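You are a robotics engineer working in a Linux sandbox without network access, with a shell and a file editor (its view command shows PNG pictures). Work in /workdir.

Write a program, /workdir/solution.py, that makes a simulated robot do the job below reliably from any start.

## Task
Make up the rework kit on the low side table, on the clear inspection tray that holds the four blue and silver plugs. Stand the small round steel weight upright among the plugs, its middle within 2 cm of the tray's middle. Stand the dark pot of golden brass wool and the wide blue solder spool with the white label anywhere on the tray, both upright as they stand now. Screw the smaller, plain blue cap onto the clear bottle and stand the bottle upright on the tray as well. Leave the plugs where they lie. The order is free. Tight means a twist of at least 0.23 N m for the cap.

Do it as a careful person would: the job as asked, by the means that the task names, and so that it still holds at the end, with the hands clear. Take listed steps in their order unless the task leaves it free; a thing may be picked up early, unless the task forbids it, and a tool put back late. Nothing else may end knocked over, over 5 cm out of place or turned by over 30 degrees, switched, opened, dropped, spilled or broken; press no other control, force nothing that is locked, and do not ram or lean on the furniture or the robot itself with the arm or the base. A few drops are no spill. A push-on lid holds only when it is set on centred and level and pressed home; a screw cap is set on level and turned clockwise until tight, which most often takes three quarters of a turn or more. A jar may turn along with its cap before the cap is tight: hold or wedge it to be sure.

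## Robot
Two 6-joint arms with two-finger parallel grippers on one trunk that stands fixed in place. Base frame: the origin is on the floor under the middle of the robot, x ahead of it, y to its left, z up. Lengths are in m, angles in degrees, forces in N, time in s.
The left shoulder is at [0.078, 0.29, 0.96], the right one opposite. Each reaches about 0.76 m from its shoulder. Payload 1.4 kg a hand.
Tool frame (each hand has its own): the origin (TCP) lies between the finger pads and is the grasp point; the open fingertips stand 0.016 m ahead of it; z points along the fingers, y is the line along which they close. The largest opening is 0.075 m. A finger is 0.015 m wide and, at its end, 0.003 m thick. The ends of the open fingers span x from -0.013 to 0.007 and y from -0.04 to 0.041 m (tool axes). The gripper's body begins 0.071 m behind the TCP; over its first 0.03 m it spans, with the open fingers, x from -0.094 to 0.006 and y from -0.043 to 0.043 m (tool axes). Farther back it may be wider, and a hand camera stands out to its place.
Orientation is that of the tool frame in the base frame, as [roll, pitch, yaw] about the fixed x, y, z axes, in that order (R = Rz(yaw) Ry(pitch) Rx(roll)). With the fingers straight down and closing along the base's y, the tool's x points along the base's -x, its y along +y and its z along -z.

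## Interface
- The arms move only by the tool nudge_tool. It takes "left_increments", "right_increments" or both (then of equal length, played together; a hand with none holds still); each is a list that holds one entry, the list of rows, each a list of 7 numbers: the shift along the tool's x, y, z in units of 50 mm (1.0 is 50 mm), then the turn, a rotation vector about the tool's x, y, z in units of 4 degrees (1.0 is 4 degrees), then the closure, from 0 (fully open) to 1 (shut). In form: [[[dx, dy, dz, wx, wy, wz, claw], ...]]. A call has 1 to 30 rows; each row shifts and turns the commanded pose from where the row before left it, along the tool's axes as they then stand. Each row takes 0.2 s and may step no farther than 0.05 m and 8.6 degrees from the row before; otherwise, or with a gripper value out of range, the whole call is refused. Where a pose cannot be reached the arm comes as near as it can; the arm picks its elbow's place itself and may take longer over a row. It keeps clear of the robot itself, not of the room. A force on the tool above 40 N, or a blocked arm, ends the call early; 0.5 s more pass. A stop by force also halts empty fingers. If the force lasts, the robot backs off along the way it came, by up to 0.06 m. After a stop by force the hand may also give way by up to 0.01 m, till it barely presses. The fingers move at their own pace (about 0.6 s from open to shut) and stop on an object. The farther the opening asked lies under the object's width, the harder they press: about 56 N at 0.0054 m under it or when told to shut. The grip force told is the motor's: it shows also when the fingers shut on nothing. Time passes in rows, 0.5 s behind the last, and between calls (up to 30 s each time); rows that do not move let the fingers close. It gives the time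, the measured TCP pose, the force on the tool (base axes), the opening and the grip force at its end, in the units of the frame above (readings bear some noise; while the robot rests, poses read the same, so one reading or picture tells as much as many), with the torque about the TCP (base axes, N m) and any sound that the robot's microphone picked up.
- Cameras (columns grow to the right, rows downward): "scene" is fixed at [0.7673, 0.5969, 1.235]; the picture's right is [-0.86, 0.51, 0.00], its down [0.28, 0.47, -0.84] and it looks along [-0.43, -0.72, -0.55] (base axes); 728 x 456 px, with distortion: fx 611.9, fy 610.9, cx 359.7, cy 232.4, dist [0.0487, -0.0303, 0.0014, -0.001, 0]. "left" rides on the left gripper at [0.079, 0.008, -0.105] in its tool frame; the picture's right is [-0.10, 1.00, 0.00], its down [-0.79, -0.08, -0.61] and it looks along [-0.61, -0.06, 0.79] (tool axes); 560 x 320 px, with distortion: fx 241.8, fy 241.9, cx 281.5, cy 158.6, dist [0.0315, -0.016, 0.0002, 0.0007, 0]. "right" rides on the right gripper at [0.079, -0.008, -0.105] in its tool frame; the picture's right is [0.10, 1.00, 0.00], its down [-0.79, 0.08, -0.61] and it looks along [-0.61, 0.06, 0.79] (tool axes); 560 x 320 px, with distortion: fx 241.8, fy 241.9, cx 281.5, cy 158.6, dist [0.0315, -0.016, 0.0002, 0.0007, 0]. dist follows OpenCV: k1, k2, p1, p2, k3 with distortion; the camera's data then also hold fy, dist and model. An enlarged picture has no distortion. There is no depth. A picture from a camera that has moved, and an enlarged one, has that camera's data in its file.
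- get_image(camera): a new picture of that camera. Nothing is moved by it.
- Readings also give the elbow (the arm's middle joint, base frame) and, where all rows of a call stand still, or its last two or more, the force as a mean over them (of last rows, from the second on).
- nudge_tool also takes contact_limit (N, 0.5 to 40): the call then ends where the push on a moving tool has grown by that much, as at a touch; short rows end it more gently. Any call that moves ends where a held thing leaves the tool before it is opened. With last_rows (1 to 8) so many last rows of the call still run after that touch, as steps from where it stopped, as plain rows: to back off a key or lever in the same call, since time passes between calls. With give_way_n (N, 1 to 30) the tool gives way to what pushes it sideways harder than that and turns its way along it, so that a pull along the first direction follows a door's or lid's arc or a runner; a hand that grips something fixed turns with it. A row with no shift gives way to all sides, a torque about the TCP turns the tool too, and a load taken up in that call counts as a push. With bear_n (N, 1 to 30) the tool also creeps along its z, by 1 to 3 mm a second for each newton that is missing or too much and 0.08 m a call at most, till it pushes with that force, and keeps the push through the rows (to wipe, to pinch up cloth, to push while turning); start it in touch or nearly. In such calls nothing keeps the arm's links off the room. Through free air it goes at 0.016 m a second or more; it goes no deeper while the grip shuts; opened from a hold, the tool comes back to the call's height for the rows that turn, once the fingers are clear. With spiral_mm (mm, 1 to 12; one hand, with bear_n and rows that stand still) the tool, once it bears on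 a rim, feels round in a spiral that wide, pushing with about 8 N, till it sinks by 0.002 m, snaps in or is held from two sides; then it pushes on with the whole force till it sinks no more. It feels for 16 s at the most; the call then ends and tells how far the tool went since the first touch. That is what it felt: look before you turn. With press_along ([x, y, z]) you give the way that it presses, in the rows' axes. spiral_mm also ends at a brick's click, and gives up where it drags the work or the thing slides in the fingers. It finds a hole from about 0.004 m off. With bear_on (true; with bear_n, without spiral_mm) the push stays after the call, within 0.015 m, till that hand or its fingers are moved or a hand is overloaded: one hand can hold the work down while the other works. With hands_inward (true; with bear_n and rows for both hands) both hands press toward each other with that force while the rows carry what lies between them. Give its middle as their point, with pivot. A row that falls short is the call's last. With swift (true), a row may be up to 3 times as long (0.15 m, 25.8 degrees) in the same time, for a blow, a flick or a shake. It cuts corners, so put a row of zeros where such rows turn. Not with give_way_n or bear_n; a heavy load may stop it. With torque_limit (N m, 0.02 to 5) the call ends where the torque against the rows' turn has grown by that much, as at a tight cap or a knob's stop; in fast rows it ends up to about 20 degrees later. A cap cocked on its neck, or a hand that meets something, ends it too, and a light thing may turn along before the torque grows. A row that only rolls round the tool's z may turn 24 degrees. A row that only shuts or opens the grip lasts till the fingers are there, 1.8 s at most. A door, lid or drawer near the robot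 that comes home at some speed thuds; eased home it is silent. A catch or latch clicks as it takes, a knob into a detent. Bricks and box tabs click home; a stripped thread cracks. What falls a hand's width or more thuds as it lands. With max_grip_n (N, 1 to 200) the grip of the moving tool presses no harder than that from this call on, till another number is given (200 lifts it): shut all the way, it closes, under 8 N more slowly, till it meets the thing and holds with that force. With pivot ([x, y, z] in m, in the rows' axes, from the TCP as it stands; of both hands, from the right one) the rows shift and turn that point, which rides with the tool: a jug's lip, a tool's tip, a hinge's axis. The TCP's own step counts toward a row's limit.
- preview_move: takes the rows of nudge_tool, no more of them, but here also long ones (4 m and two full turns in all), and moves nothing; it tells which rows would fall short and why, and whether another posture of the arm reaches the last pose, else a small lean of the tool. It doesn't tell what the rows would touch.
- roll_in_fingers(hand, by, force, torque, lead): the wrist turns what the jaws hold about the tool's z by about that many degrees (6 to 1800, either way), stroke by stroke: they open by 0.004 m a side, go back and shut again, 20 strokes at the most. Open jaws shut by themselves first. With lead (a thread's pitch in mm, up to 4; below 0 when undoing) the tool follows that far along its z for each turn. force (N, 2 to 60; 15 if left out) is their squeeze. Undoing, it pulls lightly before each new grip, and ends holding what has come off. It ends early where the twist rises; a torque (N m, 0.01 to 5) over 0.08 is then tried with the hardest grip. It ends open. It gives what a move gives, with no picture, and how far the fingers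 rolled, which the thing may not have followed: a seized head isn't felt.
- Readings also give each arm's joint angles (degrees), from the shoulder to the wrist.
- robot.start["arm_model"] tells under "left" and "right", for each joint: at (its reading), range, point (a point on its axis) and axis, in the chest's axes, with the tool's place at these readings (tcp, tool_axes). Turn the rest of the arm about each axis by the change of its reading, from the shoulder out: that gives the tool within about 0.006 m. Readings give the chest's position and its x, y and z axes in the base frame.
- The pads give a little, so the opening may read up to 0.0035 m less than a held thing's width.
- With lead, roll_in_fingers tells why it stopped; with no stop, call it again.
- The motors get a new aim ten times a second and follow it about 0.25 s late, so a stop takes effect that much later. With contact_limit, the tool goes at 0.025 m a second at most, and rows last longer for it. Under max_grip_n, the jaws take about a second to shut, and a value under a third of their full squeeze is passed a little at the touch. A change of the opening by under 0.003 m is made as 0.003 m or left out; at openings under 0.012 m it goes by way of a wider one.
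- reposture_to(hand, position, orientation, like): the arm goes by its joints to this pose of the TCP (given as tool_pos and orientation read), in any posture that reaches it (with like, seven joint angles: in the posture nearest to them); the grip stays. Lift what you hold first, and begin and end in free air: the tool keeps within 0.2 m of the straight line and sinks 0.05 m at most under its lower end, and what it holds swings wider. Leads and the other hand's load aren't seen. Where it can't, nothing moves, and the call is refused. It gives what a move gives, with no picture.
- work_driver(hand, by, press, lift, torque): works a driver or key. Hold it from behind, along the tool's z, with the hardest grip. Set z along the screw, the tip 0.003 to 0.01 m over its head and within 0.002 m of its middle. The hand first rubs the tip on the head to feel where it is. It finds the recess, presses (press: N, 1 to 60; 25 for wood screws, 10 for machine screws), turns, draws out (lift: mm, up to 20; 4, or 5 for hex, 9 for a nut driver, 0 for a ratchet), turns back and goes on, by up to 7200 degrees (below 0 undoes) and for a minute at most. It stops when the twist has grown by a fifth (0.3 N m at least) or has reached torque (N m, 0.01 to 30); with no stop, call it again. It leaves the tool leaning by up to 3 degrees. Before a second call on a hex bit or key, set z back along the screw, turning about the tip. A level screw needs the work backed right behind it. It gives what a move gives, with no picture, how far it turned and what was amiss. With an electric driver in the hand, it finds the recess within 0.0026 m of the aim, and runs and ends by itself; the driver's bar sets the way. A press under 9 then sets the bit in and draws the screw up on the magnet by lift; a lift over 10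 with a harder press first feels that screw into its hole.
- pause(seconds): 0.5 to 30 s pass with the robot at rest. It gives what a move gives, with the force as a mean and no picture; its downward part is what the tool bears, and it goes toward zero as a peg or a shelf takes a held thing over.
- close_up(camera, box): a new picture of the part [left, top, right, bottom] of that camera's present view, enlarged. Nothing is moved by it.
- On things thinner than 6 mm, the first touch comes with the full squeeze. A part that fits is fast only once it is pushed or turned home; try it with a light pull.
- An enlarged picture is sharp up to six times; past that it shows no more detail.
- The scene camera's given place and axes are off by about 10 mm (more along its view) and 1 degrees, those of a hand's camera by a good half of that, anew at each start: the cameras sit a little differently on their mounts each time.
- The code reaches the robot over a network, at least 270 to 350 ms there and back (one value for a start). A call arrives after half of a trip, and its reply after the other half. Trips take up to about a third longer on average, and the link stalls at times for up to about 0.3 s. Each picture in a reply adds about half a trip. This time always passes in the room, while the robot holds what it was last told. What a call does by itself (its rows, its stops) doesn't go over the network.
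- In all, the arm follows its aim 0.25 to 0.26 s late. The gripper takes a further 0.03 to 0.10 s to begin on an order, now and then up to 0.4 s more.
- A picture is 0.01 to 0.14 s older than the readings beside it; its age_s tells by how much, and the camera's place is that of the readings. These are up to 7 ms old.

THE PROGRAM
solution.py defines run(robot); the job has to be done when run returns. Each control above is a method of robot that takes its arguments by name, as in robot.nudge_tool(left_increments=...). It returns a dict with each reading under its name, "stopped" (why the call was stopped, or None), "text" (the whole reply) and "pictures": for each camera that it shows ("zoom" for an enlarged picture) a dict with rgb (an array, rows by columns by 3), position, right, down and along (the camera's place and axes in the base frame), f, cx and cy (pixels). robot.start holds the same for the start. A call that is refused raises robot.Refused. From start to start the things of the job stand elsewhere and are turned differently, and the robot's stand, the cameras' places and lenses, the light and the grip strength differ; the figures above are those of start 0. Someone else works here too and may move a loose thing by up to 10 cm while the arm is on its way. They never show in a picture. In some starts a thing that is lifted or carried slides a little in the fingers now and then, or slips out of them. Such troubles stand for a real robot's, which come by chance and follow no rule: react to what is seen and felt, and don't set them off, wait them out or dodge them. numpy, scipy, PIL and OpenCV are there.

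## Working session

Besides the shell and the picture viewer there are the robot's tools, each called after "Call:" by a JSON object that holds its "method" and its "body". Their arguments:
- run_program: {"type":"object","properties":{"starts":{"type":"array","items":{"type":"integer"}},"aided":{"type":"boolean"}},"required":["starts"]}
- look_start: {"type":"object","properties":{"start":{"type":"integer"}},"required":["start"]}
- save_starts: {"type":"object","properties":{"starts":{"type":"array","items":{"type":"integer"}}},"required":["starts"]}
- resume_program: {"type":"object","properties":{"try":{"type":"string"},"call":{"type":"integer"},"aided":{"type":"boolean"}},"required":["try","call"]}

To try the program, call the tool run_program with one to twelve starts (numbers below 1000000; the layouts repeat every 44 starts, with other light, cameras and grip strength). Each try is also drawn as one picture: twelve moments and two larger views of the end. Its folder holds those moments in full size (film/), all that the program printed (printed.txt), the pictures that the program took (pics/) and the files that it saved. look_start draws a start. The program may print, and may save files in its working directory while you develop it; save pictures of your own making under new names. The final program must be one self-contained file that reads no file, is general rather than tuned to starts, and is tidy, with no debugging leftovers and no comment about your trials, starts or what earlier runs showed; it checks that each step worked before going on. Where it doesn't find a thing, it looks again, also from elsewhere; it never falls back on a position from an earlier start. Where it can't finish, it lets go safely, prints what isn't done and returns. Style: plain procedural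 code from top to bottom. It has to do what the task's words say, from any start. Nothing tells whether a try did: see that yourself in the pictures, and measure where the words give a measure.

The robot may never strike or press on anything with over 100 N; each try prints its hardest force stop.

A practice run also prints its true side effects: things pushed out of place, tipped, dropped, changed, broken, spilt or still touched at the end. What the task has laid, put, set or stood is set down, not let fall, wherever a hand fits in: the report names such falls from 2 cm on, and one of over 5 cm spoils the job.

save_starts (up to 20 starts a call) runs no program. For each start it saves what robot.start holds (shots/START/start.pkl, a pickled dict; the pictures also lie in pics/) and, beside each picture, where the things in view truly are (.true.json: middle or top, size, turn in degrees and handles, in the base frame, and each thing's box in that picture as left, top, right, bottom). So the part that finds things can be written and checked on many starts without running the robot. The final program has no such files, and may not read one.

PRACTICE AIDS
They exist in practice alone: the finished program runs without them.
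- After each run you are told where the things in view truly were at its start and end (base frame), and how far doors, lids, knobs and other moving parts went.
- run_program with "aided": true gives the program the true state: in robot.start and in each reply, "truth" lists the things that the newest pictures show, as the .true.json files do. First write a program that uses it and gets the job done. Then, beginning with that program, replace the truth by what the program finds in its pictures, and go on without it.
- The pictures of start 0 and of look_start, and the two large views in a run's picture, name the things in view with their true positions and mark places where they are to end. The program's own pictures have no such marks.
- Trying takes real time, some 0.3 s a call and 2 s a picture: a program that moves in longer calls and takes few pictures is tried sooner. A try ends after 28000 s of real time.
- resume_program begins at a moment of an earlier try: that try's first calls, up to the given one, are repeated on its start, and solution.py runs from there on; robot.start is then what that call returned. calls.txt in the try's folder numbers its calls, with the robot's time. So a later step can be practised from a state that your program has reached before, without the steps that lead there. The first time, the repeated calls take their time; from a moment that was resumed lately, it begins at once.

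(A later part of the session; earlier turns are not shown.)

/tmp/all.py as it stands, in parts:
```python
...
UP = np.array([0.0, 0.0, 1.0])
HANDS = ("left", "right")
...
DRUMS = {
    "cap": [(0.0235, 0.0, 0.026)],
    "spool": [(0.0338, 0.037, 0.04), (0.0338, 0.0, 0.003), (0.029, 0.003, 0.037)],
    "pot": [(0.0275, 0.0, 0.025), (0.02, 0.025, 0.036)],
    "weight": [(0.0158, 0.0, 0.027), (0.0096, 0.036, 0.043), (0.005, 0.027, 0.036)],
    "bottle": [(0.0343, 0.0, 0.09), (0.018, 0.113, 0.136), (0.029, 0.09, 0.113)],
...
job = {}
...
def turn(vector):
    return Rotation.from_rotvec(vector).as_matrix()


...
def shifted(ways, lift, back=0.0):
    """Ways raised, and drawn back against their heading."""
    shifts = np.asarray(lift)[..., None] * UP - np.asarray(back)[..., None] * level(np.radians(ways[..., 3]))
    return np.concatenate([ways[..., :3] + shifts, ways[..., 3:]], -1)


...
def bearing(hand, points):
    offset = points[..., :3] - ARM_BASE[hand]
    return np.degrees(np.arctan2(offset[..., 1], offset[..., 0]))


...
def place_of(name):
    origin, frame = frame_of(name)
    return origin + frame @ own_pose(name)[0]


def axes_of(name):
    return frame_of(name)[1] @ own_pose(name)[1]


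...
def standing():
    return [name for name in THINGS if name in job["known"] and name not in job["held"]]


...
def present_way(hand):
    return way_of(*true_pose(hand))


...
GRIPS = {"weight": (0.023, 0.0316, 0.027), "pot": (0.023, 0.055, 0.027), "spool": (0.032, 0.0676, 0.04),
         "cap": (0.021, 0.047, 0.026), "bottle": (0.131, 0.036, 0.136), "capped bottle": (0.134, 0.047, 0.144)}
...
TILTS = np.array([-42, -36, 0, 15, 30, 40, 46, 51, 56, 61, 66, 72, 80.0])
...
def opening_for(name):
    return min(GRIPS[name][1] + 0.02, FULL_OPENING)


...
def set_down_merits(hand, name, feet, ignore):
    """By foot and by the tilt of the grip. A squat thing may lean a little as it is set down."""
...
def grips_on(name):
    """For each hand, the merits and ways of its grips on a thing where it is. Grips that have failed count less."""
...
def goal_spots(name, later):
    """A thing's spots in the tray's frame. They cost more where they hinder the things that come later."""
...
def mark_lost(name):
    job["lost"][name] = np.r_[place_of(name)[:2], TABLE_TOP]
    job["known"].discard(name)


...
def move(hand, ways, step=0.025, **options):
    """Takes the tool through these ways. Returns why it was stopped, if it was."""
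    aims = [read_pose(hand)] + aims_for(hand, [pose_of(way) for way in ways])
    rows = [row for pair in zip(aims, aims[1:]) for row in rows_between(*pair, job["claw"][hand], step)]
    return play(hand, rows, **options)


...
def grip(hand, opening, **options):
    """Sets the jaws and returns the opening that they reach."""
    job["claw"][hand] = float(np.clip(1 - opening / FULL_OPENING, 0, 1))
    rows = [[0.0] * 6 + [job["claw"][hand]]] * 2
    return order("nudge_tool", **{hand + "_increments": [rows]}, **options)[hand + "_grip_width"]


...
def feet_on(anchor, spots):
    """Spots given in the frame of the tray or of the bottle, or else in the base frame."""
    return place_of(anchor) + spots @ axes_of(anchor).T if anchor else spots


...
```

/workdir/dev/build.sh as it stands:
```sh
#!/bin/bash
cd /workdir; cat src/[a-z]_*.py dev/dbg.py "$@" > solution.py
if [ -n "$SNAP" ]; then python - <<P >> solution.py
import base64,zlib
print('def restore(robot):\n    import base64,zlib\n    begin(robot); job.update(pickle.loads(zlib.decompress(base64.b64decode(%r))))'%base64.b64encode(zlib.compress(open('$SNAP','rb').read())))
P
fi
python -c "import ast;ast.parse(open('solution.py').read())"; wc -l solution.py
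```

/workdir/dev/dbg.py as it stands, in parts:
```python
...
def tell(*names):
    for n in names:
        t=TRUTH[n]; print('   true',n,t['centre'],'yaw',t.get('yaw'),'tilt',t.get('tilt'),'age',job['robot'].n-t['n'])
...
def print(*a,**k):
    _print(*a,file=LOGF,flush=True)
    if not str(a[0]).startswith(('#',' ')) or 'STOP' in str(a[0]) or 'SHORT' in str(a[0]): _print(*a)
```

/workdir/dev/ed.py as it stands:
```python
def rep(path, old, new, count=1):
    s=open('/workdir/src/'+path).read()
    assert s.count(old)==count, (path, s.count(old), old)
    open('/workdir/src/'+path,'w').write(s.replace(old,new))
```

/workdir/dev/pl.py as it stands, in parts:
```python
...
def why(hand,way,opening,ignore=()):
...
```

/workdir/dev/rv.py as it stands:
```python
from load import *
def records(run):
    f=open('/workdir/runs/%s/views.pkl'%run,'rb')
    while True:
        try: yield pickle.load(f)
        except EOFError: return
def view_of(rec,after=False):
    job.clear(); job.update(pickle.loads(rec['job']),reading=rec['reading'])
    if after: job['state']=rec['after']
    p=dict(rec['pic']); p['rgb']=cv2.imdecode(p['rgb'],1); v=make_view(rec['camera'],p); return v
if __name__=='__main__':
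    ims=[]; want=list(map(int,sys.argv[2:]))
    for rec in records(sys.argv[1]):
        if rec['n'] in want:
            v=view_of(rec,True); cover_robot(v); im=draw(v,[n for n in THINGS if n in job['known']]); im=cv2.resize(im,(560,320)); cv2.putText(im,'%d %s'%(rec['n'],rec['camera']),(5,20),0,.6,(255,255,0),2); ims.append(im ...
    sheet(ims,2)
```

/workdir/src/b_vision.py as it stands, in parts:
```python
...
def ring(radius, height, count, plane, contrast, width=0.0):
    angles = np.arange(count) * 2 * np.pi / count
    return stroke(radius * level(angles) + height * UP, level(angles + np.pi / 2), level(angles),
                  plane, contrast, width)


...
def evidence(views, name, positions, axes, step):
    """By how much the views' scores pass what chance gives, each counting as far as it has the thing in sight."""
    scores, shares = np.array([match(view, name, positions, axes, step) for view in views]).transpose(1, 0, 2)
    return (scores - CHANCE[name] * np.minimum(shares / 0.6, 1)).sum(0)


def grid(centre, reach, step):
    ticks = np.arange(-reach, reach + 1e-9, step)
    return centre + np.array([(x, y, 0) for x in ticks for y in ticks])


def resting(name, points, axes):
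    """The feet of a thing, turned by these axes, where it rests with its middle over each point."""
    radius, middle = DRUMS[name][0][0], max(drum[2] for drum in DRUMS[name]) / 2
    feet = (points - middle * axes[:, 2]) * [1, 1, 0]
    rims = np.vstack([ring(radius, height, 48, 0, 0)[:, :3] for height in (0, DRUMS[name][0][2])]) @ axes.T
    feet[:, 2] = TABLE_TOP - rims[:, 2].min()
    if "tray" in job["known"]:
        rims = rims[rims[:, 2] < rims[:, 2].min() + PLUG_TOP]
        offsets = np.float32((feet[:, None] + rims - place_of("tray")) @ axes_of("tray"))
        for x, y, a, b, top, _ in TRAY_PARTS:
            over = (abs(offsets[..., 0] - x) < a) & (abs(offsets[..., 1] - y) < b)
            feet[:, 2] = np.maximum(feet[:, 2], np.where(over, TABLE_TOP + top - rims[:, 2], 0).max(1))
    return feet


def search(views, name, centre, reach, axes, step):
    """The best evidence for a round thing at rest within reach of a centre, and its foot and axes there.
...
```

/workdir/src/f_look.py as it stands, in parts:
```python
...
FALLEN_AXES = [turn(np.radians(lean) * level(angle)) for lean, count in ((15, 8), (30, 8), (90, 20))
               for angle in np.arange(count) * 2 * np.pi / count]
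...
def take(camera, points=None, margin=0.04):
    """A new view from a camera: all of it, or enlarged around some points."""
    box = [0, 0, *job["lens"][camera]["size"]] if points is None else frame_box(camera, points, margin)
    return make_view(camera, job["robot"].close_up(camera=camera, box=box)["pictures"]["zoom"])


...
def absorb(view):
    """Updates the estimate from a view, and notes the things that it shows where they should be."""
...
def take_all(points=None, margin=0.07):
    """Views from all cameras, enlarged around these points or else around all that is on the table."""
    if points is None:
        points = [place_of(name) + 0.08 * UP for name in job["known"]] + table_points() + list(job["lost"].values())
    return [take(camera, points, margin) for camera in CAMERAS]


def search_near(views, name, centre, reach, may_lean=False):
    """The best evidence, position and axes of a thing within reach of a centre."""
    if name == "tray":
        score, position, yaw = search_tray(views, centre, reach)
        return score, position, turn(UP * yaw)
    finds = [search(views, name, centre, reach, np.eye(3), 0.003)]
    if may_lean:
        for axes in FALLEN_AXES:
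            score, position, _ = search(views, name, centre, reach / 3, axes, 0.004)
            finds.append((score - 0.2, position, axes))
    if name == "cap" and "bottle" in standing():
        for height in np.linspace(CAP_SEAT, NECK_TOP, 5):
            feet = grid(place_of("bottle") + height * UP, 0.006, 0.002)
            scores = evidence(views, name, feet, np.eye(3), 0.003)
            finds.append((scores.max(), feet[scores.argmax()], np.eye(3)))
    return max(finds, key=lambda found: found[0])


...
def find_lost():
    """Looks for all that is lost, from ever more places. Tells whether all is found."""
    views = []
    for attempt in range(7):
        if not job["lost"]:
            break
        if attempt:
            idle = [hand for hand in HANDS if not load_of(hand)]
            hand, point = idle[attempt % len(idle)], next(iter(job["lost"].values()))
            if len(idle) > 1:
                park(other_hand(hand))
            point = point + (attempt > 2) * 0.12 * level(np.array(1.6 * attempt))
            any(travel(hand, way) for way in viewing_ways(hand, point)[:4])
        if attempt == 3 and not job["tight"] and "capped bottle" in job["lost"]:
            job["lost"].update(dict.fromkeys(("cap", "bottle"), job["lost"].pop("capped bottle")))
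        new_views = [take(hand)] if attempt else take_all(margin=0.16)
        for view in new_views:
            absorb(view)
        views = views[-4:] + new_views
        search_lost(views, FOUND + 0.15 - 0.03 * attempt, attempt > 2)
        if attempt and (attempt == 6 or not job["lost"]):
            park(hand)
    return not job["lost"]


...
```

Call:
{"method": "run_program", "body": {"starts": [1012,1013,1014,1015,1016,1017,1018,1019,1020,1021,1022,1023]}}

```text
start 1012: the program ran to its end; ended at 554 s after 285 calls; force stops 0; side effects: none; picture: runs/036_start1012/film.png
truly, at the start (base frame, m): test weight middle [0.358, 0.105, 0.682], turned -55.0 degrees; parts tray middle [0.61, 0.019, 0.668], turned 90.0 degrees; brass wool pot middle [0.44, 0.107, 0.678], turned -159.0 degrees; solder spool middle [0.45, -0.006, 0.68], turned 180.0 degrees; brine bottle middle [0.383, -0.112, 0.728], turned -158.0 degrees; cap middle [0.35, 0.019, 0.673], turned 90.0 degrees; data plug middle [0.555, -0.021, 0.674], turned 180.0 degrees; data plug middle [0.555, 0.059, 0.674], turned 180.0 degrees; data plug middle [0.665, -0.021, 0.674], turned -180.0 degrees; inspection machine take-up spool middle [0.649, 0.03, 1.175], turned to 0.0 degrees (shut 0.0, open 360.0)
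truly, at the end (base frame, m): test weight middle [0.611, 0.018, 0.692], turned -57.0 degrees; parts tray middle [0.61, 0.019, 0.668], turned 90.0 degrees; brass wool pot middle [0.665, 0.117, 0.682], turned 171.0 degrees; solder spool middle [0.56, -0.081, 0.684], turned -179.0 degrees; brine bottle middle [0.565, 0.117, 0.732], turned -131.0 degrees; cap middle [0.565, 0.117, 0.792], turned 30.0 degrees
truly, parts that move: inspection machine take-up spool turns from 0 (shut) to 360 (open) degrees: 0 at the start, 0 to 0 on the way, 0 at the end
The cap binds at over 0.5 N m after 436 degrees.
The kit is made up.

start 1013: the program ran to its end; ended at 598 s after 297 calls; force stops 0; side effects: none; picture: runs/036_start1013/film.png
truly, at the start (base frame, m): test weight middle [0.35, 0.065, 0.682], turned -3.0 degrees; parts tray middle [0.641, -0.03, 0.668], turned 90.0 degrees; brass wool pot middle [0.476, 0.071, 0.678], turned 119.0 degrees; solder spool middle [0.471, -0.035, 0.68], turned -76.0 degrees; brine bottle middle [0.392, -0.168, 0.728], turned -152.0 degrees; cap middle [0.381, -0.03, 0.673], turned 90.0 degrees; data plug middle [0.586, -0.07, 0.674], turned 180.0 degrees; data plug middle [0.586, 0.01, 0.674], turned 180.0 degrees; data plug middle [0.696, -0.07, 0.674], turned -180.0 degrees
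truly, at the end (base frame, m): test weight middle [0.645, -0.03, 0.692], turned -15.0 degrees; parts tray middle [0.641, -0.03, 0.668], turned 90.0 degrees; brass wool pot middle [0.594, -0.127, 0.682], turned 127.0 degrees; solder spool middle [0.593, 0.073, 0.684], turned -62.0 degrees; brine bottle middle [0.695, 0.06, 0.732], turned -122.0 degrees; data plug middle [0.586, -0.07, 0.674], turned 180.0 degrees
truly, parts that move: inspection machine take-up spool turns from 0 (shut) to 360 (open) degrees: 0 at the start, 0 to 0 on the way, 0 at the end
The cap binds at over 0.5 N m after 437 degrees.
The capped bottle has slipped out of the left hand.
The kit is made up.

start 1014: the program ran to its end; ended at 539 s after 268 calls; force stops 0; side effects: none; picture: runs/036_start1014/film.png
truly, at the start (base frame, m): test weight middle [0.357, 0.089, 0.682], turned 146.0 degrees; parts tray middle [0.653, -0.03, 0.668], turned 90.0 degrees; brass wool pot middle [0.448, 0.098, 0.678], turned -93.0 degrees; solder spool middle [0.483, -0.041, 0.68], turned 163.0 degrees; brine bottle middle [0.457, -0.158, 0.728], turned -34.0 degrees; cap middle [0.393, -0.03, 0.673], turned 90.0 degrees; data plug middle [0.598, -0.07, 0.674], turned 180.0 degrees; data plug middle [0.598, 0.01, 0.674], turned 180.0 degrees; data plug middle [0.708, -0.07, 0.674], turned -180.0 degrees; data plug middle [0.708, 0.01, 0.674], turned 180.0 degrees
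truly, at the end (base frame, m): test weight middle [0.657, -0.026, 0.692], turned 133.0 degrees; parts tray middle [0.653, -0.03, 0.668], turned 90.0 degrees; brass wool pot middle [0.605, -0.128, 0.682], turned -90.0 degrees; solder spool middle [0.604, 0.068, 0.684], turned 136.0 degrees; brine bottle middle [0.706, 0.07, 0.732], turned -6.0 degrees; data plug middle [0.598, -0.07, 0.674], turned -180.0 degrees
truly, parts that move: inspection machine take-up spool turns from 0 (shut) to 360 (open) degrees: 0 at the start, 0 to 0 on the way, 0 at the end
The cap binds at over 0.5 N m after 438 degrees.
The kit is made up.

start 1015: the program ran to its end; ended at 738 s after 354 calls; force stops 0; side effects: none; picture: runs/036_start1015/film.png
truly, at the start (base frame, m): test weight middle [0.382, -0.069, 0.682], turned -138.0 degrees; parts tray middle [0.529, 0.229, 0.668], turned 173.0 degrees; brass wool pot middle [0.465, 0.051, 0.678], turned -53.0 degrees; solder spool middle [0.618, 0.016, 0.68], turned -92.0 degrees; brine bottle middle [0.646, -0.11, 0.728], turned 2.0 degrees; data plug middle [0.483, 0.179, 0.674], turned -97.0 degrees; cap middle [0.53, -0.065, 0.673], turned 180.0 degrees; data plug middle [0.496, 0.288, 0.674], turned -97.0 degrees; data plug middle [0.563, 0.17, 0.674], turned -97.0 degrees; data plug middle [0.575, 0.279, 0.674], turned -97.0 degrees
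truly, at the end (base frame, m): test weight middle [0.531, 0.225, 0.692], turned -49.0 degrees; parts tray middle [0.529, 0.229, 0.668], turned 173.0 degrees; brass wool pot middle [0.625, 0.163, 0.682], turned 13.0 degrees; solder spool middle [0.435, 0.186, 0.684], turned -82.0 degrees; brine bottle middle [0.44, 0.3, 0.732], turned 42.0 degrees; cap middle [0.44, 0.3, 0.792], turned 113.0 degrees; data plug middle [0.496, 0.288, 0.674], turned -97.0 degrees; data plug middle [0.483, 0.179, 0.674], turned -97.0 degrees
truly, parts that move: inspection machine take-up spool turns from 0 (shut) to 360 (open) degrees: 0 at the start, 0 to 0 on the way, 0 at the end
The cap binds at over 0.5 N m after 439 degrees.
The kit is made up.

start 1016: the program ran to its end; ended at 602 s after 309 calls; force stops 0; side effects: none; picture: runs/036_start1016/film.png
truly, at the start (base frame, m): test weight middle [0.44, 0.131, 0.682], turned -13.0 degrees; parts tray middle [0.71, -0.002, 0.668], turned 90.0 degrees; brass wool pot middle [0.519, 0.144, 0.678], turned -174.0 degrees; solder spool middle [0.544, 0.054, 0.68], turned -146.0 degrees; brine bottle middle [0.428, -0.142, 0.728], turned -48.0 degrees; cap middle [0.45, -0.002, 0.673], turned 90.0 degrees
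truly, at the end (base frame, m): test weight middle [0.702, -0.005, 0.692], turned -35.0 degrees; parts tray middle [0.71, -0.002, 0.668], turned 90.0 degrees; brass wool pot middle [0.661, -0.101, 0.682], turned 132.0 degrees; solder spool middle [0.662, 0.096, 0.684], turned -169.0 degrees; brine bottle middle [0.768, 0.083, 0.732], turned -47.0 degrees
truly, parts that move: inspection machine take-up spool turns from 0 (shut) to 360 (open) degrees: 0 at the start, 0 to 0 on the way, 0 at the end
The cap binds at over 0.5 N m after 437 degrees.
The kit is made up.

start 1017: the program ran to its end; ended at 712 s after 370 calls; force stops 0; side effects: none; picture: runs/036_start1017/film.png
truly, at the start (base frame, m): test weight middle [0.413, -0.089, 0.682], turned 78.0 degrees; parts tray middle [0.59, 0.087, 0.668], turned -168.0 degrees; brass wool pot middle [0.477, -0.211, 0.678], turned -169.0 degrees; solder spool middle [0.601, -0.116, 0.68], turned 18.0 degrees; brine bottle middle [0.721, -0.205, 0.728], turned 131.0 degrees; inspection machine take-up spool middle [0.47, -0.001, 1.175], turned to 0.0 degrees (shut 0.0, open 360.0); cap middle [0.58, -0.208, 0.673], turned 180.0 degrees; data plug middle [0.54, 0.133, 0.674], turned -78.0 degrees; data plug middle [0.618, 0.149, 0.674], turned -78.0 degrees; data plug middle [0.562, 0.025, 0.674], turned -78.0 degrees; data plug middle [0.64, 0.041, 0.674], turned -78.0 degrees
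truly, at the end (base frame, m): test weight middle [0.595, 0.086, 0.692], turned 96.0 degrees; parts tray middle [0.59, 0.087, 0.668], turned -168.0 degrees; brass wool pot middle [0.484, 0.121, 0.682], turned -135.0 degrees; solder spool middle [0.507, 0.018, 0.684], turned 35.0 degrees; brine bottle middle [0.683, 0.154, 0.732], turned 152.0 degrees
truly, parts that move: inspection machine take-up spool turns from 0 (shut) to 360 (open) degrees: 0 at the start, 0 to 0 on the way, 0 at the end
The bottle has moved.
The cap binds at over 0.5 N m after 433 degrees.
The kit is made up.

start 1018: the program ran to its end; ended at 555 s after 276 calls; force stops 0; side effects: none; picture: runs/036_start1018/film.png
truly, at the start (base frame, m): test weight middle [0.346, -0.062, 0.682], turned -27.0 degrees; parts tray middle [0.634, 0.026, 0.668], turned 135.0 degrees; brass wool pot middle [0.45, -0.059, 0.678], turned -38.0 degrees; solder spool middle [0.539, -0.105, 0.68], turned -135.0 degrees; brine bottle middle [0.517, -0.288, 0.728], turned -123.0 degrees; inspection machine take-up spool middle [0.473, 0.021, 1.175], turned to 0.0 degrees (shut 0.0, open 360.0); cap middle [0.45, -0.158, 0.673], turned 135.0 degrees; data plug middle [0.567, 0.016, 0.674], turned -135.0 degrees; data plug middle [0.624, -0.041, 0.674], turned -135.0 degrees
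truly, at the end (base frame, m): test weight middle [0.634, 0.026, 0.692], turned 16.0 degrees; parts tray middle [0.635, 0.026, 0.668], turned 135.0 degrees; brass wool pot middle [0.604, 0.133, 0.682], turned -12.0 degrees; solder spool middle [0.535, 0.057, 0.684], turned -148.0 degrees; brine bottle middle [0.747, -0.012, 0.732], turned -110.0 degrees
truly, parts that move: inspection machine take-up spool turns from 0 (shut) to 360 (open) degrees: 0 at the start, 0 to 0 on the way, 0 at the end
The cap binds at over 0.5 N m after 437 degrees.
The kit is made up.

start 1019: the program ran to its end; ended at 654 s after 344 calls; force stops 0; side effects: none; picture: runs/036_start1019/film.png
truly, at the start (base frame, m): test weight middle [0.39, -0.006, 0.682], turned -170.0 degrees; parts tray middle [0.668, 0.124, 0.668], turned 129.0 degrees; brass wool pot middle [0.466, 0.043, 0.678], turned -70.0 degrees; solder spool middle [0.602, -0.065, 0.68], turned -33.0 degrees; brine bottle middle [0.65, -0.158, 0.728], turned 115.0 degrees; inspection machine take-up spool middle [0.544, 0.091, 1.175], turned to 0.0 degrees (shut 0.0, open 360.0); cap middle [0.486, -0.122, 0.673], turned 135.0 degrees; data plug middle [0.6, 0.12, 0.674], turned -141.0 degrees
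truly, at the end (base frame, m): test weight middle [0.671, 0.123, 0.692], turned -141.0 degrees; parts tray middle [0.668, 0.124, 0.668], turned 129.0 degrees; brass wool pot middle [0.649, 0.234, 0.682], turned -59.0 degrees; solder spool middle [0.571, 0.167, 0.684], turned -24.0 degrees; brine bottle middle [0.773, 0.074, 0.732], turned 122.0 degrees; inspection machine take-up spool middle [0.544, 0.091, 1.175], turned to 0.0 degrees (shut 0.0, open 360.0); data plug middle [0.6, 0.12, 0.674], turned -141.0 degrees
truly, parts that move: inspection machine take-up spool turns from 0 (shut) to 360 (open) degrees: 0 at the start, 0 to 0 on the way, 0 at the end
The cap binds at over 0.5 N m after 439 degrees.
The kit is made up.

start 1020: the program ran to its end; ended at 544 s after 270 calls; force stops 0; side effects: none; picture: runs/036_start1020/film.png
truly, at the start (base frame, m): test weight middle [0.447, 0.186, 0.682], turned 31.0 degrees; parts tray middle [0.629, 0.014, 0.668], turned 100.0 degrees; brass wool pot middle [0.351, 0.113, 0.678], turned 67.0 degrees; solder spool middle [0.45, 0.005, 0.68], turned -180.0 degrees; brine bottle middle [0.383, -0.089, 0.728], turned -12.0 degrees; cap middle [0.35, 0.03, 0.673], turned 90.0 degrees; data plug middle [0.568, 0.044, 0.674], turned -170.0 degrees; inspection machine take-up spool middle [0.649, 0.08, 1.175], turned to 0.0 degrees (shut 0.0, open 360.0); data plug middle [0.582, -0.035, 0.674], turned -170.0 degrees; data plug middle [0.676, 0.063, 0.674], turned -170.0 degrees; data plug middle [0.69, -0.016, 0.674], turned -170.0 degrees
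truly, at the end (base frame, m): test weight middle [0.634, 0.01, 0.692], turned 20.0 degrees; parts tray middle [0.629, 0.014, 0.668], turned 100.0 degrees; brass wool pot middle [0.666, 0.119, 0.682], turned 77.0 degrees; solder spool middle [0.595, -0.093, 0.684], turned -179.0 degrees; brine bottle middle [0.565, 0.1, 0.732], turned 5.0 degrees; cap middle [0.565, 0.1, 0.792], turned 23.0 degrees
truly, parts that move: inspection machine take-up spool turns from 0 (shut) to 360 (open) degrees: 0 at the start, 0 to 0 on the way, 0 at the end
The cap binds at over 0.5 N m after 441 degrees.
The kit is made up.

start 1021: the program ran to its end; ended at 687 s after 351 calls; force stops 0; side effects: none; picture: runs/036_start1021/film.png
truly, at the start (base frame, m): test weight middle [0.467, 0.072, 0.682], turned -45.0 degrees; parts tray middle [0.677, -0.052, 0.668], turned 85.0 degrees; brass wool pot middle [0.5, -0.023, 0.678], turned -12.0 degrees; solder spool middle [0.466, -0.105, 0.68], turned 180.0 degrees; brine bottle middle [0.321, -0.212, 0.728], turned -96.0 degrees; cap middle [0.366, -0.08, 0.673], turned 90.0 degrees; inspection machine take-up spool middle [0.599, 0.03, 1.175], turned to 0.0 degrees (shut 0.0, open 360.0); data plug middle [0.618, -0.087, 0.674], turned 175.0 degrees
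truly, at the end (base frame, m): test weight middle [0.685, -0.052, 0.692], turned -69.0 degrees; parts tray middle [0.677, -0.052, 0.668], turned 84.0 degrees; brass wool pot middle [0.619, -0.145, 0.682], turned -128.0 degrees; solder spool middle [0.636, 0.053, 0.684], turned 170.0 degrees; brine bottle middle [0.746, 0.036, 0.732], turned -75.0 degrees
truly, parts that move: inspection machine take-up spool turns from 0 (shut) to 360 (open) degrees: 0 at the start, 0 to 0 on the way, 0 at the end
The bottle has moved.
The pot has slipped out of the right hand.
The cap binds at over 0.5 N m after 443 degrees.
The kit is made up.

start 1022: the program ran to its end; ended at 701 s after 375 calls; force stops 0; side effects: none; picture: runs/036_start1022/film.png
truly, at the start (base frame, m): test weight middle [0.444, 0.056, 0.682], turned 91.0 degrees; parts tray middle [0.663, -0.029, 0.668], turned 84.0 degrees; brass wool pot middle [0.369, 0.087, 0.678], turned -117.0 degrees; solder spool middle [0.432, -0.045, 0.68], turned -117.0 degrees; brine bottle middle [0.334, -0.111, 0.728], turned -176.0 degrees; cap middle [0.35, -0.036, 0.673], turned 90.0 degrees; data plug middle [0.604, -0.063, 0.674], turned 174.0 degrees; data plug middle [0.612, 0.016, 0.674], turned 174.0 degrees; inspection machine take-up spool middle [0.649, 0.03, 1.175], turned to 0.0 degrees (shut 0.0, open 360.0); data plug middle [0.714, -0.074, 0.674], turned 174.0 degrees; data plug middle [0.722, 0.005, 0.674], turned 174.0 degrees
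truly, at the end (base frame, m): test weight middle [0.662, -0.031, 0.692], turned 111.0 degrees; parts tray middle [0.663, -0.029, 0.668], turned 84.0 degrees; brass wool pot middle [0.627, 0.077, 0.682], turned -119.0 degrees; solder spool middle [0.605, -0.125, 0.684], turned -100.0 degrees; brine bottle middle [0.727, 0.063, 0.732], turned -159.0 degrees
truly, parts that move: inspection machine take-up spool turns from 0 (shut) to 360 (open) degrees: 0 at the start, 0 to 0 on the way, 0 at the end
The cap binds at over 0.5 N m after 433 degrees.
The kit is made up.

start 1023: the program ran to its end; ended at 700 s after 338 calls; force stops 0; side effects: none; picture: runs/036_start1023/film.png
truly, at the start (base frame, m): test weight middle [0.321, -0.157, 0.682], turned -75.0 degrees; parts tray middle [0.48, 0.149, 0.668], turned 180.0 degrees; brass wool pot middle [0.425, -0.037, 0.678], turned 85.0 degrees; solder spool middle [0.505, -0.011, 0.68], turned -90.0 degrees; brine bottle middle [0.614, -0.105, 0.728], turned 14.0 degrees; inspection machine take-up spool middle [0.37, 0.299, 1.175], turned to 0.0 degrees (shut 0.0, open 360.0); cap middle [0.48, -0.111, 0.673], turned 180.0 degrees; data plug middle [0.44, 0.094, 0.674], turned -90.0 degrees; data plug middle [0.44, 0.204, 0.674], turned -90.0 degrees; data plug middle [0.52, 0.094, 0.674], turned -90.0 degrees; data plug middle [0.52, 0.204, 0.674], turned -90.0 degrees
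truly, at the end (base frame, m): test weight middle [0.483, 0.152, 0.692], turned -98.0 degrees; parts tray middle [0.48, 0.149, 0.668], turned 180.0 degrees; brass wool pot middle [0.381, 0.203, 0.682], turned 83.0 degrees; solder spool middle [0.582, 0.099, 0.684], turned -86.0 degrees; brine bottle middle [0.384, 0.101, 0.732], turned 42.0 degrees; inspection machine take-up spool middle [0.37, 0.299, 1.175], turned to 0.0 degrees (shut 0.0, open 360.0); cap middle [0.384, 0.101, 0.792], turned 135.0 degrees; data plug middle [0.44, 0.204, 0.674], turned -90.0 degrees; data plug middle [0.52, 0.204, 0.674], turned -90.0 degrees; data plug middle [0.44, 0.094, 0.674], turned -90.0 degrees
truly, parts that move: inspection machine take-up spool turns from 0 (shut) to 360 (open) degrees: 0 at the start, 0 to 0 on the way, 0 at the end
The cap binds at over 0.5 N m after 436 degrees.
The kit is made up.
```

View /workdir/runs/036_start1013/film.png

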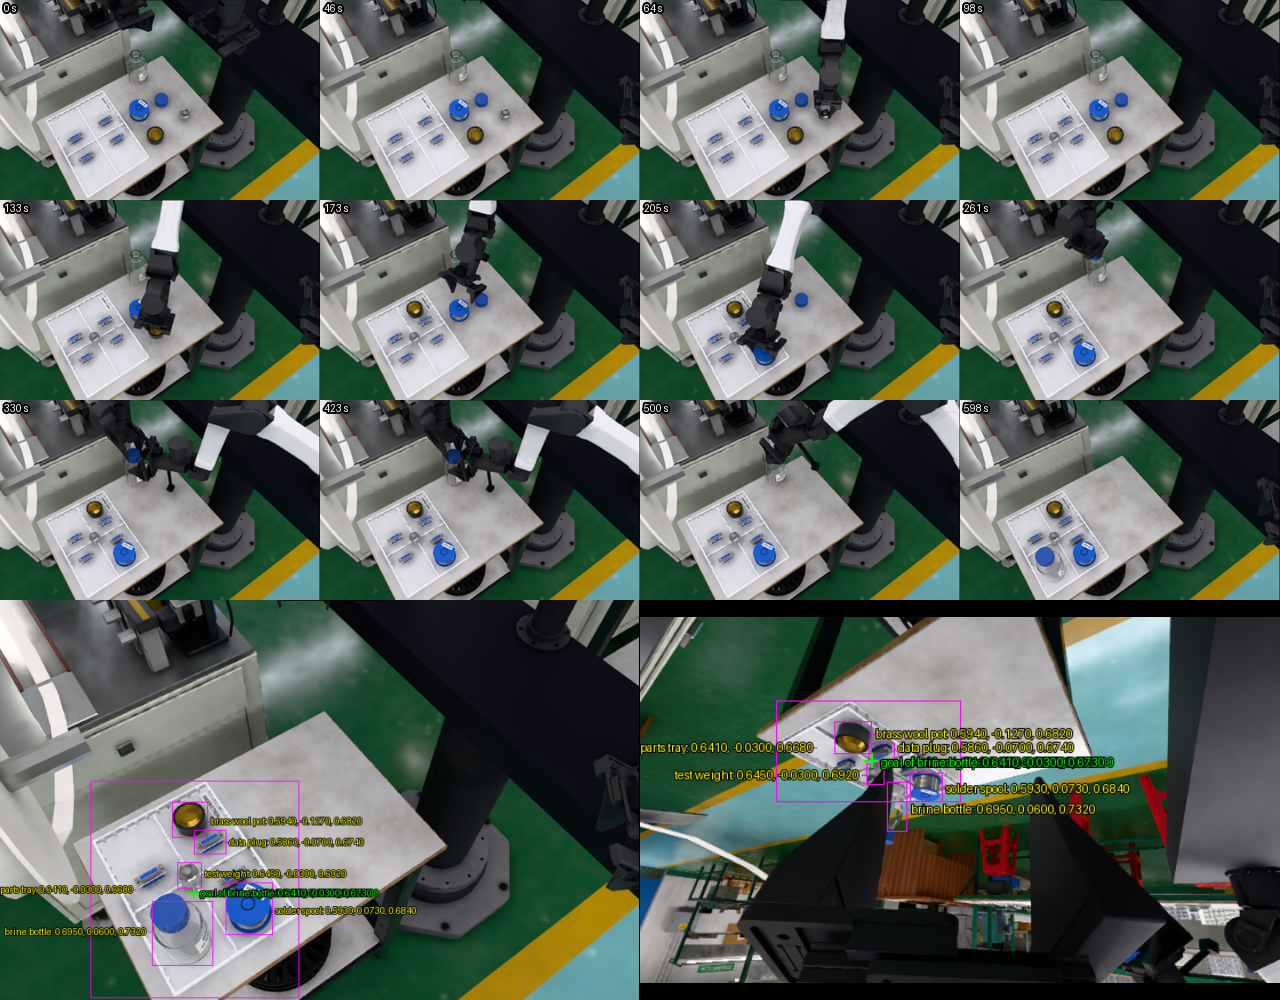

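View /workdir/runs/036_start1021/film.png

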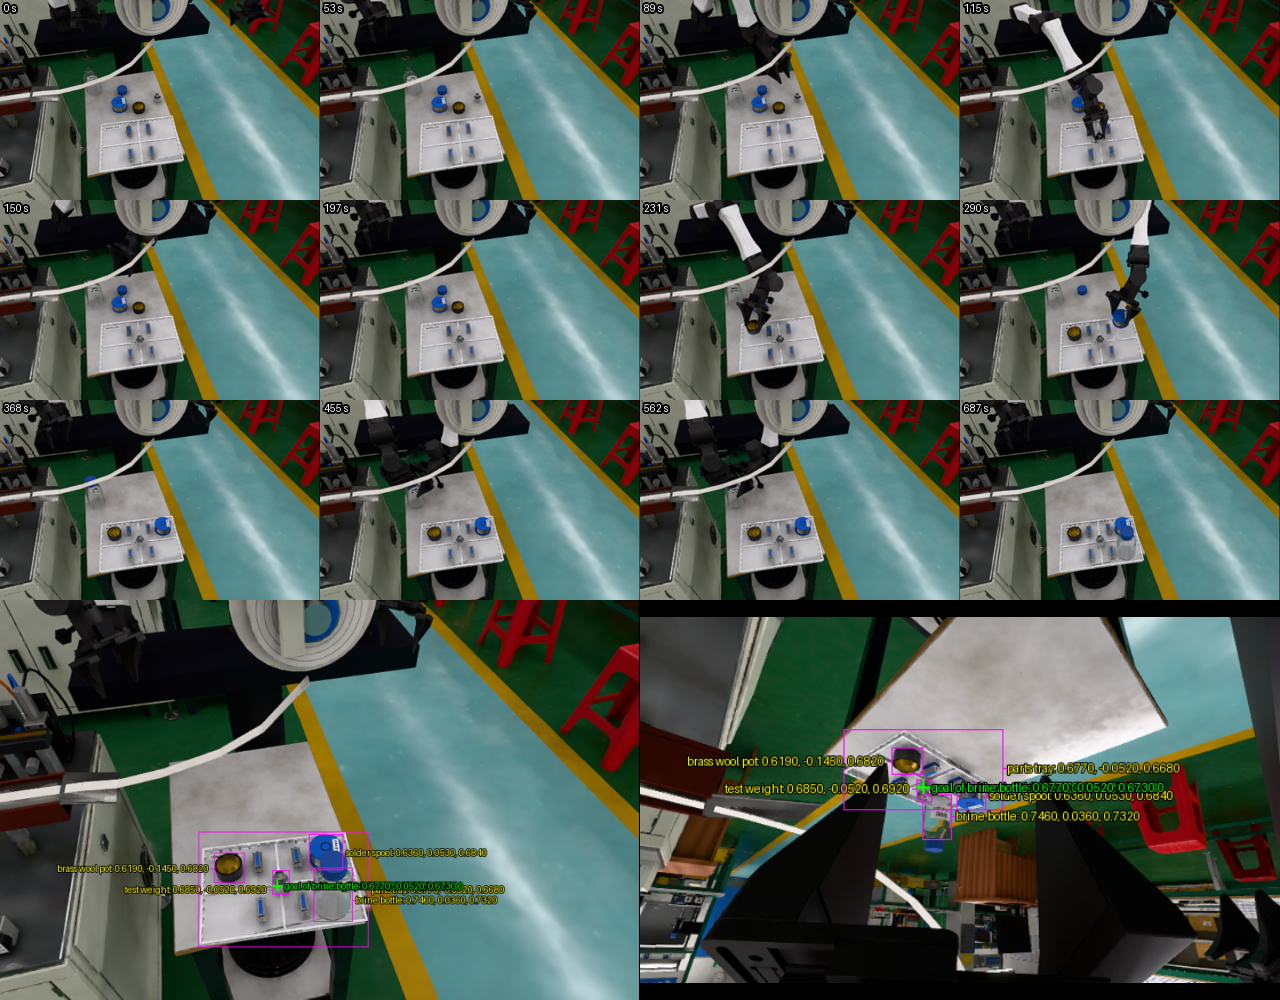

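```bash
cd /workdir; ls runs/036_start1013 runs/036_start1013/film; cat runs/036_start1013/printed.txt; head -5 runs/036_start1013/calls.txt; grep -n -i "left the tool\|slip\|stop" runs/036_start1013/calls.txt | head; grep -n -i "left the tool\|slip" runs/036_start1021/calls.txt | head
```

```text
runs/036_start1013:
calls.txt
film
film.png
pics
printed.txt
solution.py

runs/036_start1013/film:
00_0s.png
01_46s.png
02_64s.png
03_98s.png
04_133s.png
05_173s.png
06_205s.png
07_261s.png
08_330s.png
09_423s.png
10_500s.png
11_598s.png
The cap binds at over 0.5 N m after 437 degrees.
The capped bottle has slipped out of the left hand.
The kit is made up.
1 5.1 s nudge_tool
2 7.2 s nudge_tool
3 7.6 s close_up
4 8.3 s close_up
5 20.2 s nudge_tool
```

```bash
cd /workdir/dev; export OMP_NUM_THREADS=1 OPENBLAS_NUM_THREADS=1; cat > q1.py <<'EOF'
from pl import *
from rv import records
run='035_start46'
for rec in records(run):
    if rec['n']==269: break
job.clear(); job.update(pickle.load(open('/workdir/runs/%s/s269.pkl'%run,'rb')),reading=rec['reading'])
name='capped bottle'
print(place_of(name),axes_of(name)[:,2],{n:place_of(n) for n in standing()})
g=grips_on(name)
spots,costs=goal_spots(name,[])
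for h in HANDS:
    print(h,'bearing',bearing(h,place_of(name)))
    there=set_down_merits(h,name,feet_on('tray',spots),(name,)).max(0)
    for T,m,w,t in zip(TILTS,*g[h],there):
        print('  ',T,'%.2f'%m,w*[1e3,1e3,1e3,1,1]//1,'there %.2f'%t)
    axis=axes_of(name)[:,2]; along=np.degrees(np.arctan2(axis[1],axis[0]))
    p=place_of(name)+GRIPS[name][0]*axis
    for head in (along,along-180):
        print('   head',head,[ (t,why(h,np.r_[p,head,t],opening_for(name),(name,))) for t in (-45,-30,-15,0,15,30,45,60)])
EOF
python q1.py
```

```text
[ 0.42 -0.13  0.69] [ 0.62 -0.79  0.02] {'spool': array([0.6 , 0.06, 0.66]), 'pot': array([ 0.6 , -0.14,  0.66]), 'weight': array([ 0.65, -0.04,  0.67]), 'capped bottle': array([ 0.42, -0.13,  0.69]), 'tray': array([ 0.65, -0.05,  0.66])}
left bearing -50.099536163368995
   -42.0 -inf [ 503. -237.  695. -131. -126.] there -inf
   -36.0 -inf [ 503. -237.  695. -131. -120.] there -inf
   0.0 -inf [ 503. -237.  695. -131.  -84.] there -inf
   15.0 -inf [ 503. -237.  695. -131.  -69.] there -inf
   30.0 -inf [ 503. -237.  695. -131.  -54.] there -inf
   40.0 -inf [ 503. -237.  695. -131.  -44.] there -inf
   46.0 -inf [ 503. -237.  695. -131.  -38.] there -inf
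   51.0 -inf [ 503. -237.  695. -131.  -33.] there 1.87
   56.0 -inf [ 503. -237.  695. -131.  -28.] there 2.22
   61.0 -inf [ 503. -237.  695. -131.  -23.] there 2.19
   66.0 -inf [ 503. -237.  695. -131.  -18.] there 2.17
   72.0 -inf [ 503. -237.  695. -131.  -12.] there 2.14
   80.0 -inf [ 503. -237.  695. -131.   -4.] there 2.10
   head -51.75506330153807 [(-45, '-4.2:J4'), (-30, '-2.2:J4'), (-15, '-0.0:J4'), (0, '0.0:J3'), (15, '0.0:J3'), (30, '0.0:J3'), (45, '0.0:J3'), (60, '2.8:J3')]
   head -231.7550633015381 [(-45, '-8.7:J6'), (-30, '-8.7:J6'), (-15, '-8.6:J6'), (0, '-8.7:J6'), (15, '-8.7:J6'), (30, '-8.7:J6'), (45, '-8.7:J6'), (60, '-8.8:J6')]
right bearing 25.026249586566678
   -42.0 -inf [ 503. -237.  695.  -72. -131.] there -inf
   -36.0 -inf [ 503. -237.  695.  -72. -125.] there -inf
   0.0 -inf [ 503. -237.  695.  -72.  -89.] there -inf
   15.0 -inf [ 503. -237.  695.  -72.  -74.] there -inf
   30.0 -inf [ 503. -237.  695.  -72.  -59.] there -inf
   40.0 -inf [ 503. -237.  695.  -72.  -49.] there -inf
   46.0 -inf [ 503. -237.  695.  -72.  -43.] there -inf
   51.0 -inf [ 503. -237.  695.  -72.  -38.] there -inf
   56.0 -inf [ 503. -237.  695.  -72.  -33.] there -inf
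   61.0 -inf [ 503. -237.  695.  -72.  -28.] there 0.97
   66.0 -inf [ 503. -237.  695.  -72.  -23.] there 1.48
   72.0 -inf [ 503. -237.  695.  -72.  -17.] there 2.06
   80.0 -inf [ 503. -237.  695.  -72.   -9.] there 2.10
   head -51.75506330153807 [(-45, '-2.2:o24/s-4'), (-30, '-1.2:o24/s-1'), (-15, '-0.6:o27/s-1'), (0, '0.6:o27/s-2'), (15, '2.6:o23/s-85'), (30, '3.9:o23/s-87'), (45, '4.9:o23/s-91'), (60, '3.2:o0/s-17')]
   head -231.7550633015381 [(-45, '1.8:J6'), (-30, '1.5:J6'), (-15, '1.1:J6'), (0, '0.4:J6'), (15, '-0.4:J6'), (30, '-1.6:J6'), (45, '-3.0:J6'), (60, '-4.7:J6')]
```

```bash
cd /workdir/dev; export OMP_NUM_THREADS=1 OPENBLAS_NUM_THREADS=1; timeout 560 python fs.py 2>&1 | cut -c1-220; grep -n "DROPPED\|search weight\|true weight\|plan_carry(weight\|take_up(.*weight\|set_down(.*weight" ../runs/035_start13/log.txt | head -20
```

```text
weight 035_start13 [30, 31, 32] tilt 90 up 0.03/0/12 0.06/0/12 | 0.22/90/3>0.46/90/2 0.21/90/3>0.48/90/3 0.15/89/79>0.17/89/79 0.12/90/19>0.16/90/16 0.11/90/16>0.31/90/15 4s
weight 035_start13 [32, 34, 37, 40, 43] tilt 90 up 0.47/0/9 0.50/0/9 | 0.36/15/8>0.37/15/7 0.27/15/8>0.26/15/7 0.22/15/10>0.28/15/8 0.20/29/8>0.21/30/8 0.18/90/117>0.16/90/109 6s
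weight 035_start13 [47, 48, 49] tilt 90 up 0.02/0/115 -0.01/0/118 | 0.32/90/5>0.59/90/3 0.28/90/74>0.21/90/77 0.14/90/108>0.14/90/103 0.14/90/101>0.21/90/101 0.13/89/108>0.16/89/104 4s
weight 035_start13 [78, 79, 80] tilt 90 up -0.16/0/31 -0.40/0/37 | 0.06/29/39>-0.20/30/39 0.03/29/67>0.02/29/69 0.01/29/31>-0.17/30/27 0.01/90/130>-0.01/90/129 0.01/15/7>0.05/15/7 4s
weight 035_start52 [34, 35, 36] tilt 90 up -0.13/0/47 -0.26/0/47 | 0.20/90/109>0.13/90/110 0.15/89/125>-0.01/89/119 0.10/89/113>-0.00/89/113 0.09/89/4>0.16/89/2 0.08/90/40>-0.10/90/46 4s
weight 035_start52 [34, 35, 36, 38, 41] tilt 90 up -0.24/0/4 -0.22/0/4 | 0.05/89/4>0.14/89/2 -0.10/89/111>0.05/89/113 -0.14/90/9>-0.09/90/10 -0.17/90/109>0.21/90/111 -0.18/90/12>-0.05/90/11 6s
weight 034_start53 [29, 30, 31] tilt 0 up 0.74/0/3 0.74/0/3 | 0.22/15/4>0.33/15/5 0.22/15/1>0.32/15/1 0.19/15/4>0.28/15/3 0.19/15/1>0.26/15/1 0.17/15/4>0.24/15/2 4s
weight 034_start53 [61, 62, 63] tilt 0 up 0.14/0/2 0.15/0/2 | 0.15/89/122>0.15/89/119 0.11/29/84>0.10/29/82 0.07/89/81>0.14/89/78 0.07/15/60>0.07/15/61 0.07/89/92>0.28/89/91 4s
weight 034_start54 [40, 41, 42] tilt 0 up 0.17/0/2 0.18/0/2 | 0.19/89/36>-0.03/89/31 0.15/29/36>-0.08/30/33 0.14/15/33>-0.02/15/36 0.14/90/12>0.09/90/9 0.14/15/33>-0.07/15/35 4s
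weight 034_start13 [325, 326, 327] tilt 0 up 0.17/0/1 0.19/0/1 | 0.18/89/88>0.36/89/86 0.16/89/82>0.27/89/83 0.14/90/85>0.29/90/84 0.13/15/75>0.16/15/74 0.13/89/126>0.20/89/126 4s
capped bottle 035_start45 [282, 283, 284] tilt 90 up -0.37/0/22 -0.57/0/22 | 0.28/90/4>0.54/90/3 0.06/90/117>0.07/90/118 -0.01/90/117>-0.09/90/116 -0.04/90/10>0.56/90/3 -0.14/89/113>-0.19/89/116 5s
capped bottle 035_start46 [258, 259, 260] tilt 90 up -0.46/0/67 -0.45/0/67 | 0.58/90/3>0.67/90/3 -0.06/90/13>0.11/90/6 -0.15/89/29>-0.19/89/29 -0.20/89/112>-0.22/89/113 -0.20/90/120>-0.22/90/116 5s
capped bottle 034_start13 [291, 292, 293] tilt 0 up 0.59/0/3 0.65/0/3 | 0.19/15/4>-0.02/15/3 -0.16/15/4>-0.18/15/5 -0.20/15/5>-0.15/15/1 -0.24/29/6>-0.40/29/2 -0.27/15/16>-0.29/15/20 5s
10:#9 search weight 5 views reach 0.36 -> 1.16 [455.5 -10.1 660. ] lean 0 3s
13:#9-9 plan_carry(weight) -> left [455. -10. 682. -39.  51.] None 1s 
18:#9-20 take_up(left weight [455. -10. 682. -39.  51.]) -> True 2s 
19:DROPPED weight
20:   true weight [0.473, -0.01, 0.676] yaw -127.0 tilt 90 age 0
24:#32 search weight 3 views reach 0.36 -> 0.30 [444.   -0.9 675.8] lean 90 6s
26:#34 search weight 4 views reach 0.36 -> 0.14 [444.   -0.9 675.8] lean 90 7s
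29:#37 search weight 5 views reach 0.36 -> 0.07 [456.4  -9.6 660. ] lean 0 8s
32:#40 search weight 5 views reach 0.36 -> 0.38 [453.4 -12.6 660. ] lean 0 9s
35:#43 search weight 5 views reach 0.36 -> 0.44 [456.4  -9.6 660. ] lean 0 9s
38:#44-44 plan_carry(weight) -> left [453. -12. 685. -39.  51.] None 0s 
40:#49 search weight 3 views reach 0.12 -> 0.29 [457.5  -7.6 660. ] lean 0 1s
44:#44-57 take_up(left weight [453. -12. 685. -39.  51.]) -> True 3s 
49:#57-74 set_down(left weight tray) -> True 4s 
52:#80 search weight 3 views reach 0.12 -> 0.05 [654.9  48.9 670. ] lean 0 0s
57:#85 search weight 3 views reach 0.12 -> 0.02 [656.8  49.8 670. ] lean 0 0s
63:#96 search weight 3 views reach 0.12 -> 0.05 [656.7  46.7 670. ] lean 0 0s
70:#111 search weight 3 views reach 0.12 -> -0.07 [656.9  46.2 670. ] lean 0 0s
75:#117 search weight 3 views reach 0.12 -> 0.32 [656.9  49.2 670. ] lean 0 0s
81:#128 search weight 3 views reach 0.12 -> 0.14 [657.1  46.  670. ] lean 0 0s
```

```bash
cd /workdir/dev; export OMP_NUM_THREADS=1 OPENBLAS_NUM_THREADS=1; python - <<'EOF'
from ed import rep
rep('b_vision.py','''def resting(name, points, axes):
    """The feet of a thing, turned by these axes, where it rests with its middle over each point."""
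    radius, middle = DRUMS[name][0][0], max(drum[2] for drum in DRUMS[name]) / 2
    feet = (points - middle * axes[:, 2]) * [1, 1, 0]
    rims = np.vstack([ring(radius, height, 48, 0, 0)[:, :3] for height in (0, DRUMS[name][0][2])]) @ axes.T
''','''def half_height(name):
    return max(drum[2] for drum in DRUMS[name]) / 2


def resting(name, points, axes):
    """The feet of a thing, turned by these axes, where it rests with its middle over each point."""
    radius, _, height = DRUMS[name][0]
    feet = (points - half_height(name) * axes[:, 2]) * [1, 1, 0]
    rims = np.vstack([ring(radius, end, 48, 0, 0)[:, :3] for end in (0, height)]) @ axes.T
''')
rep('f_look.py','''def search_near(views, name, centre, reach, may_lean=False):
''','''def search_fallen(views, name, centre, reach):
    """Finds of a thing that leans or lies on its side. They count for less, as it mostly stays upright."""
    rough = [search(views, name, centre, reach, axes, 0.004) for axes in FALLEN_AXES]
    finds = []
    for score, foot, axes in sorted(rough, key=lambda found: -found[0])[:4]:
        finds.append((score - 0.2, foot, axes))
        middles = grid(foot + half_height(name) * axes[:, 2], 0.006, 0.0015)
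        for turned in turn(np.outer(np.radians(np.arange(-12, 13, 4)), UP)) @ axes:
            feet = resting(name, middles, turned)
            scores = evidence(views, name, feet, turned, 0.003) - 0.1
            finds.append((scores.max(), feet[scores.argmax()], turned))
    return finds


def search_near(views, name, centre, reach, may_lean=False):
''')
rep('f_look.py','''        for axes in FALLEN_AXES:
            score, position, _ = search(views, name, centre, reach / 3, axes, 0.004)
            finds.append((score - 0.2, position, axes))
''','''        finds += search_fallen(views, name, centre, reach / 3)
''')
rep('f_look.py','''        new_views = [take(hand)] if attempt else take_all(margin=0.16)
        for view in new_views:
            absorb(view)
        views = views[-4:] + new_views
''','''        # A thing that may lie any way round is only told by views of one moment, which agree best.
        if attempt == 0 or job["fallen"] & set(job["lost"]):
            views = new_views = take_all(margin=0.16)
        else:
            new_views = [take(hand)]
            views = views[-4:] + new_views
        for view in new_views:
            absorb(view)
''')
EOF
cat > x15.py <<'EOF'

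_tu=take_up; DROPPED=set()
def take_up(hand,name,way):
    ok=_tu(hand,name,way)
    if ok and name in ('weight',) and name not in DROPPED:
        DROPPED.add(name); w=present_way(hand); lean=50
        s=-1 if w[4]>30 else 1
        move(hand,[w+[0,0,-.01,0,s*lean]],.012)
        mark_lost(name); del job['held'][name]; job['fallen'].add(name); grip(hand,.075); job['robot'].pause(seconds=2); print('DROPPED',name); take('scene'); tell(name.split()[-1])
        move(hand,[shifted(present_way(hand),.05)]); return False
    return ok
_sl=steps_left
def steps_left():
    return [s for s in _sl() if s=='weight']
EOF
./build.sh dev/x15.py
```

```text
2237 solution.py
```

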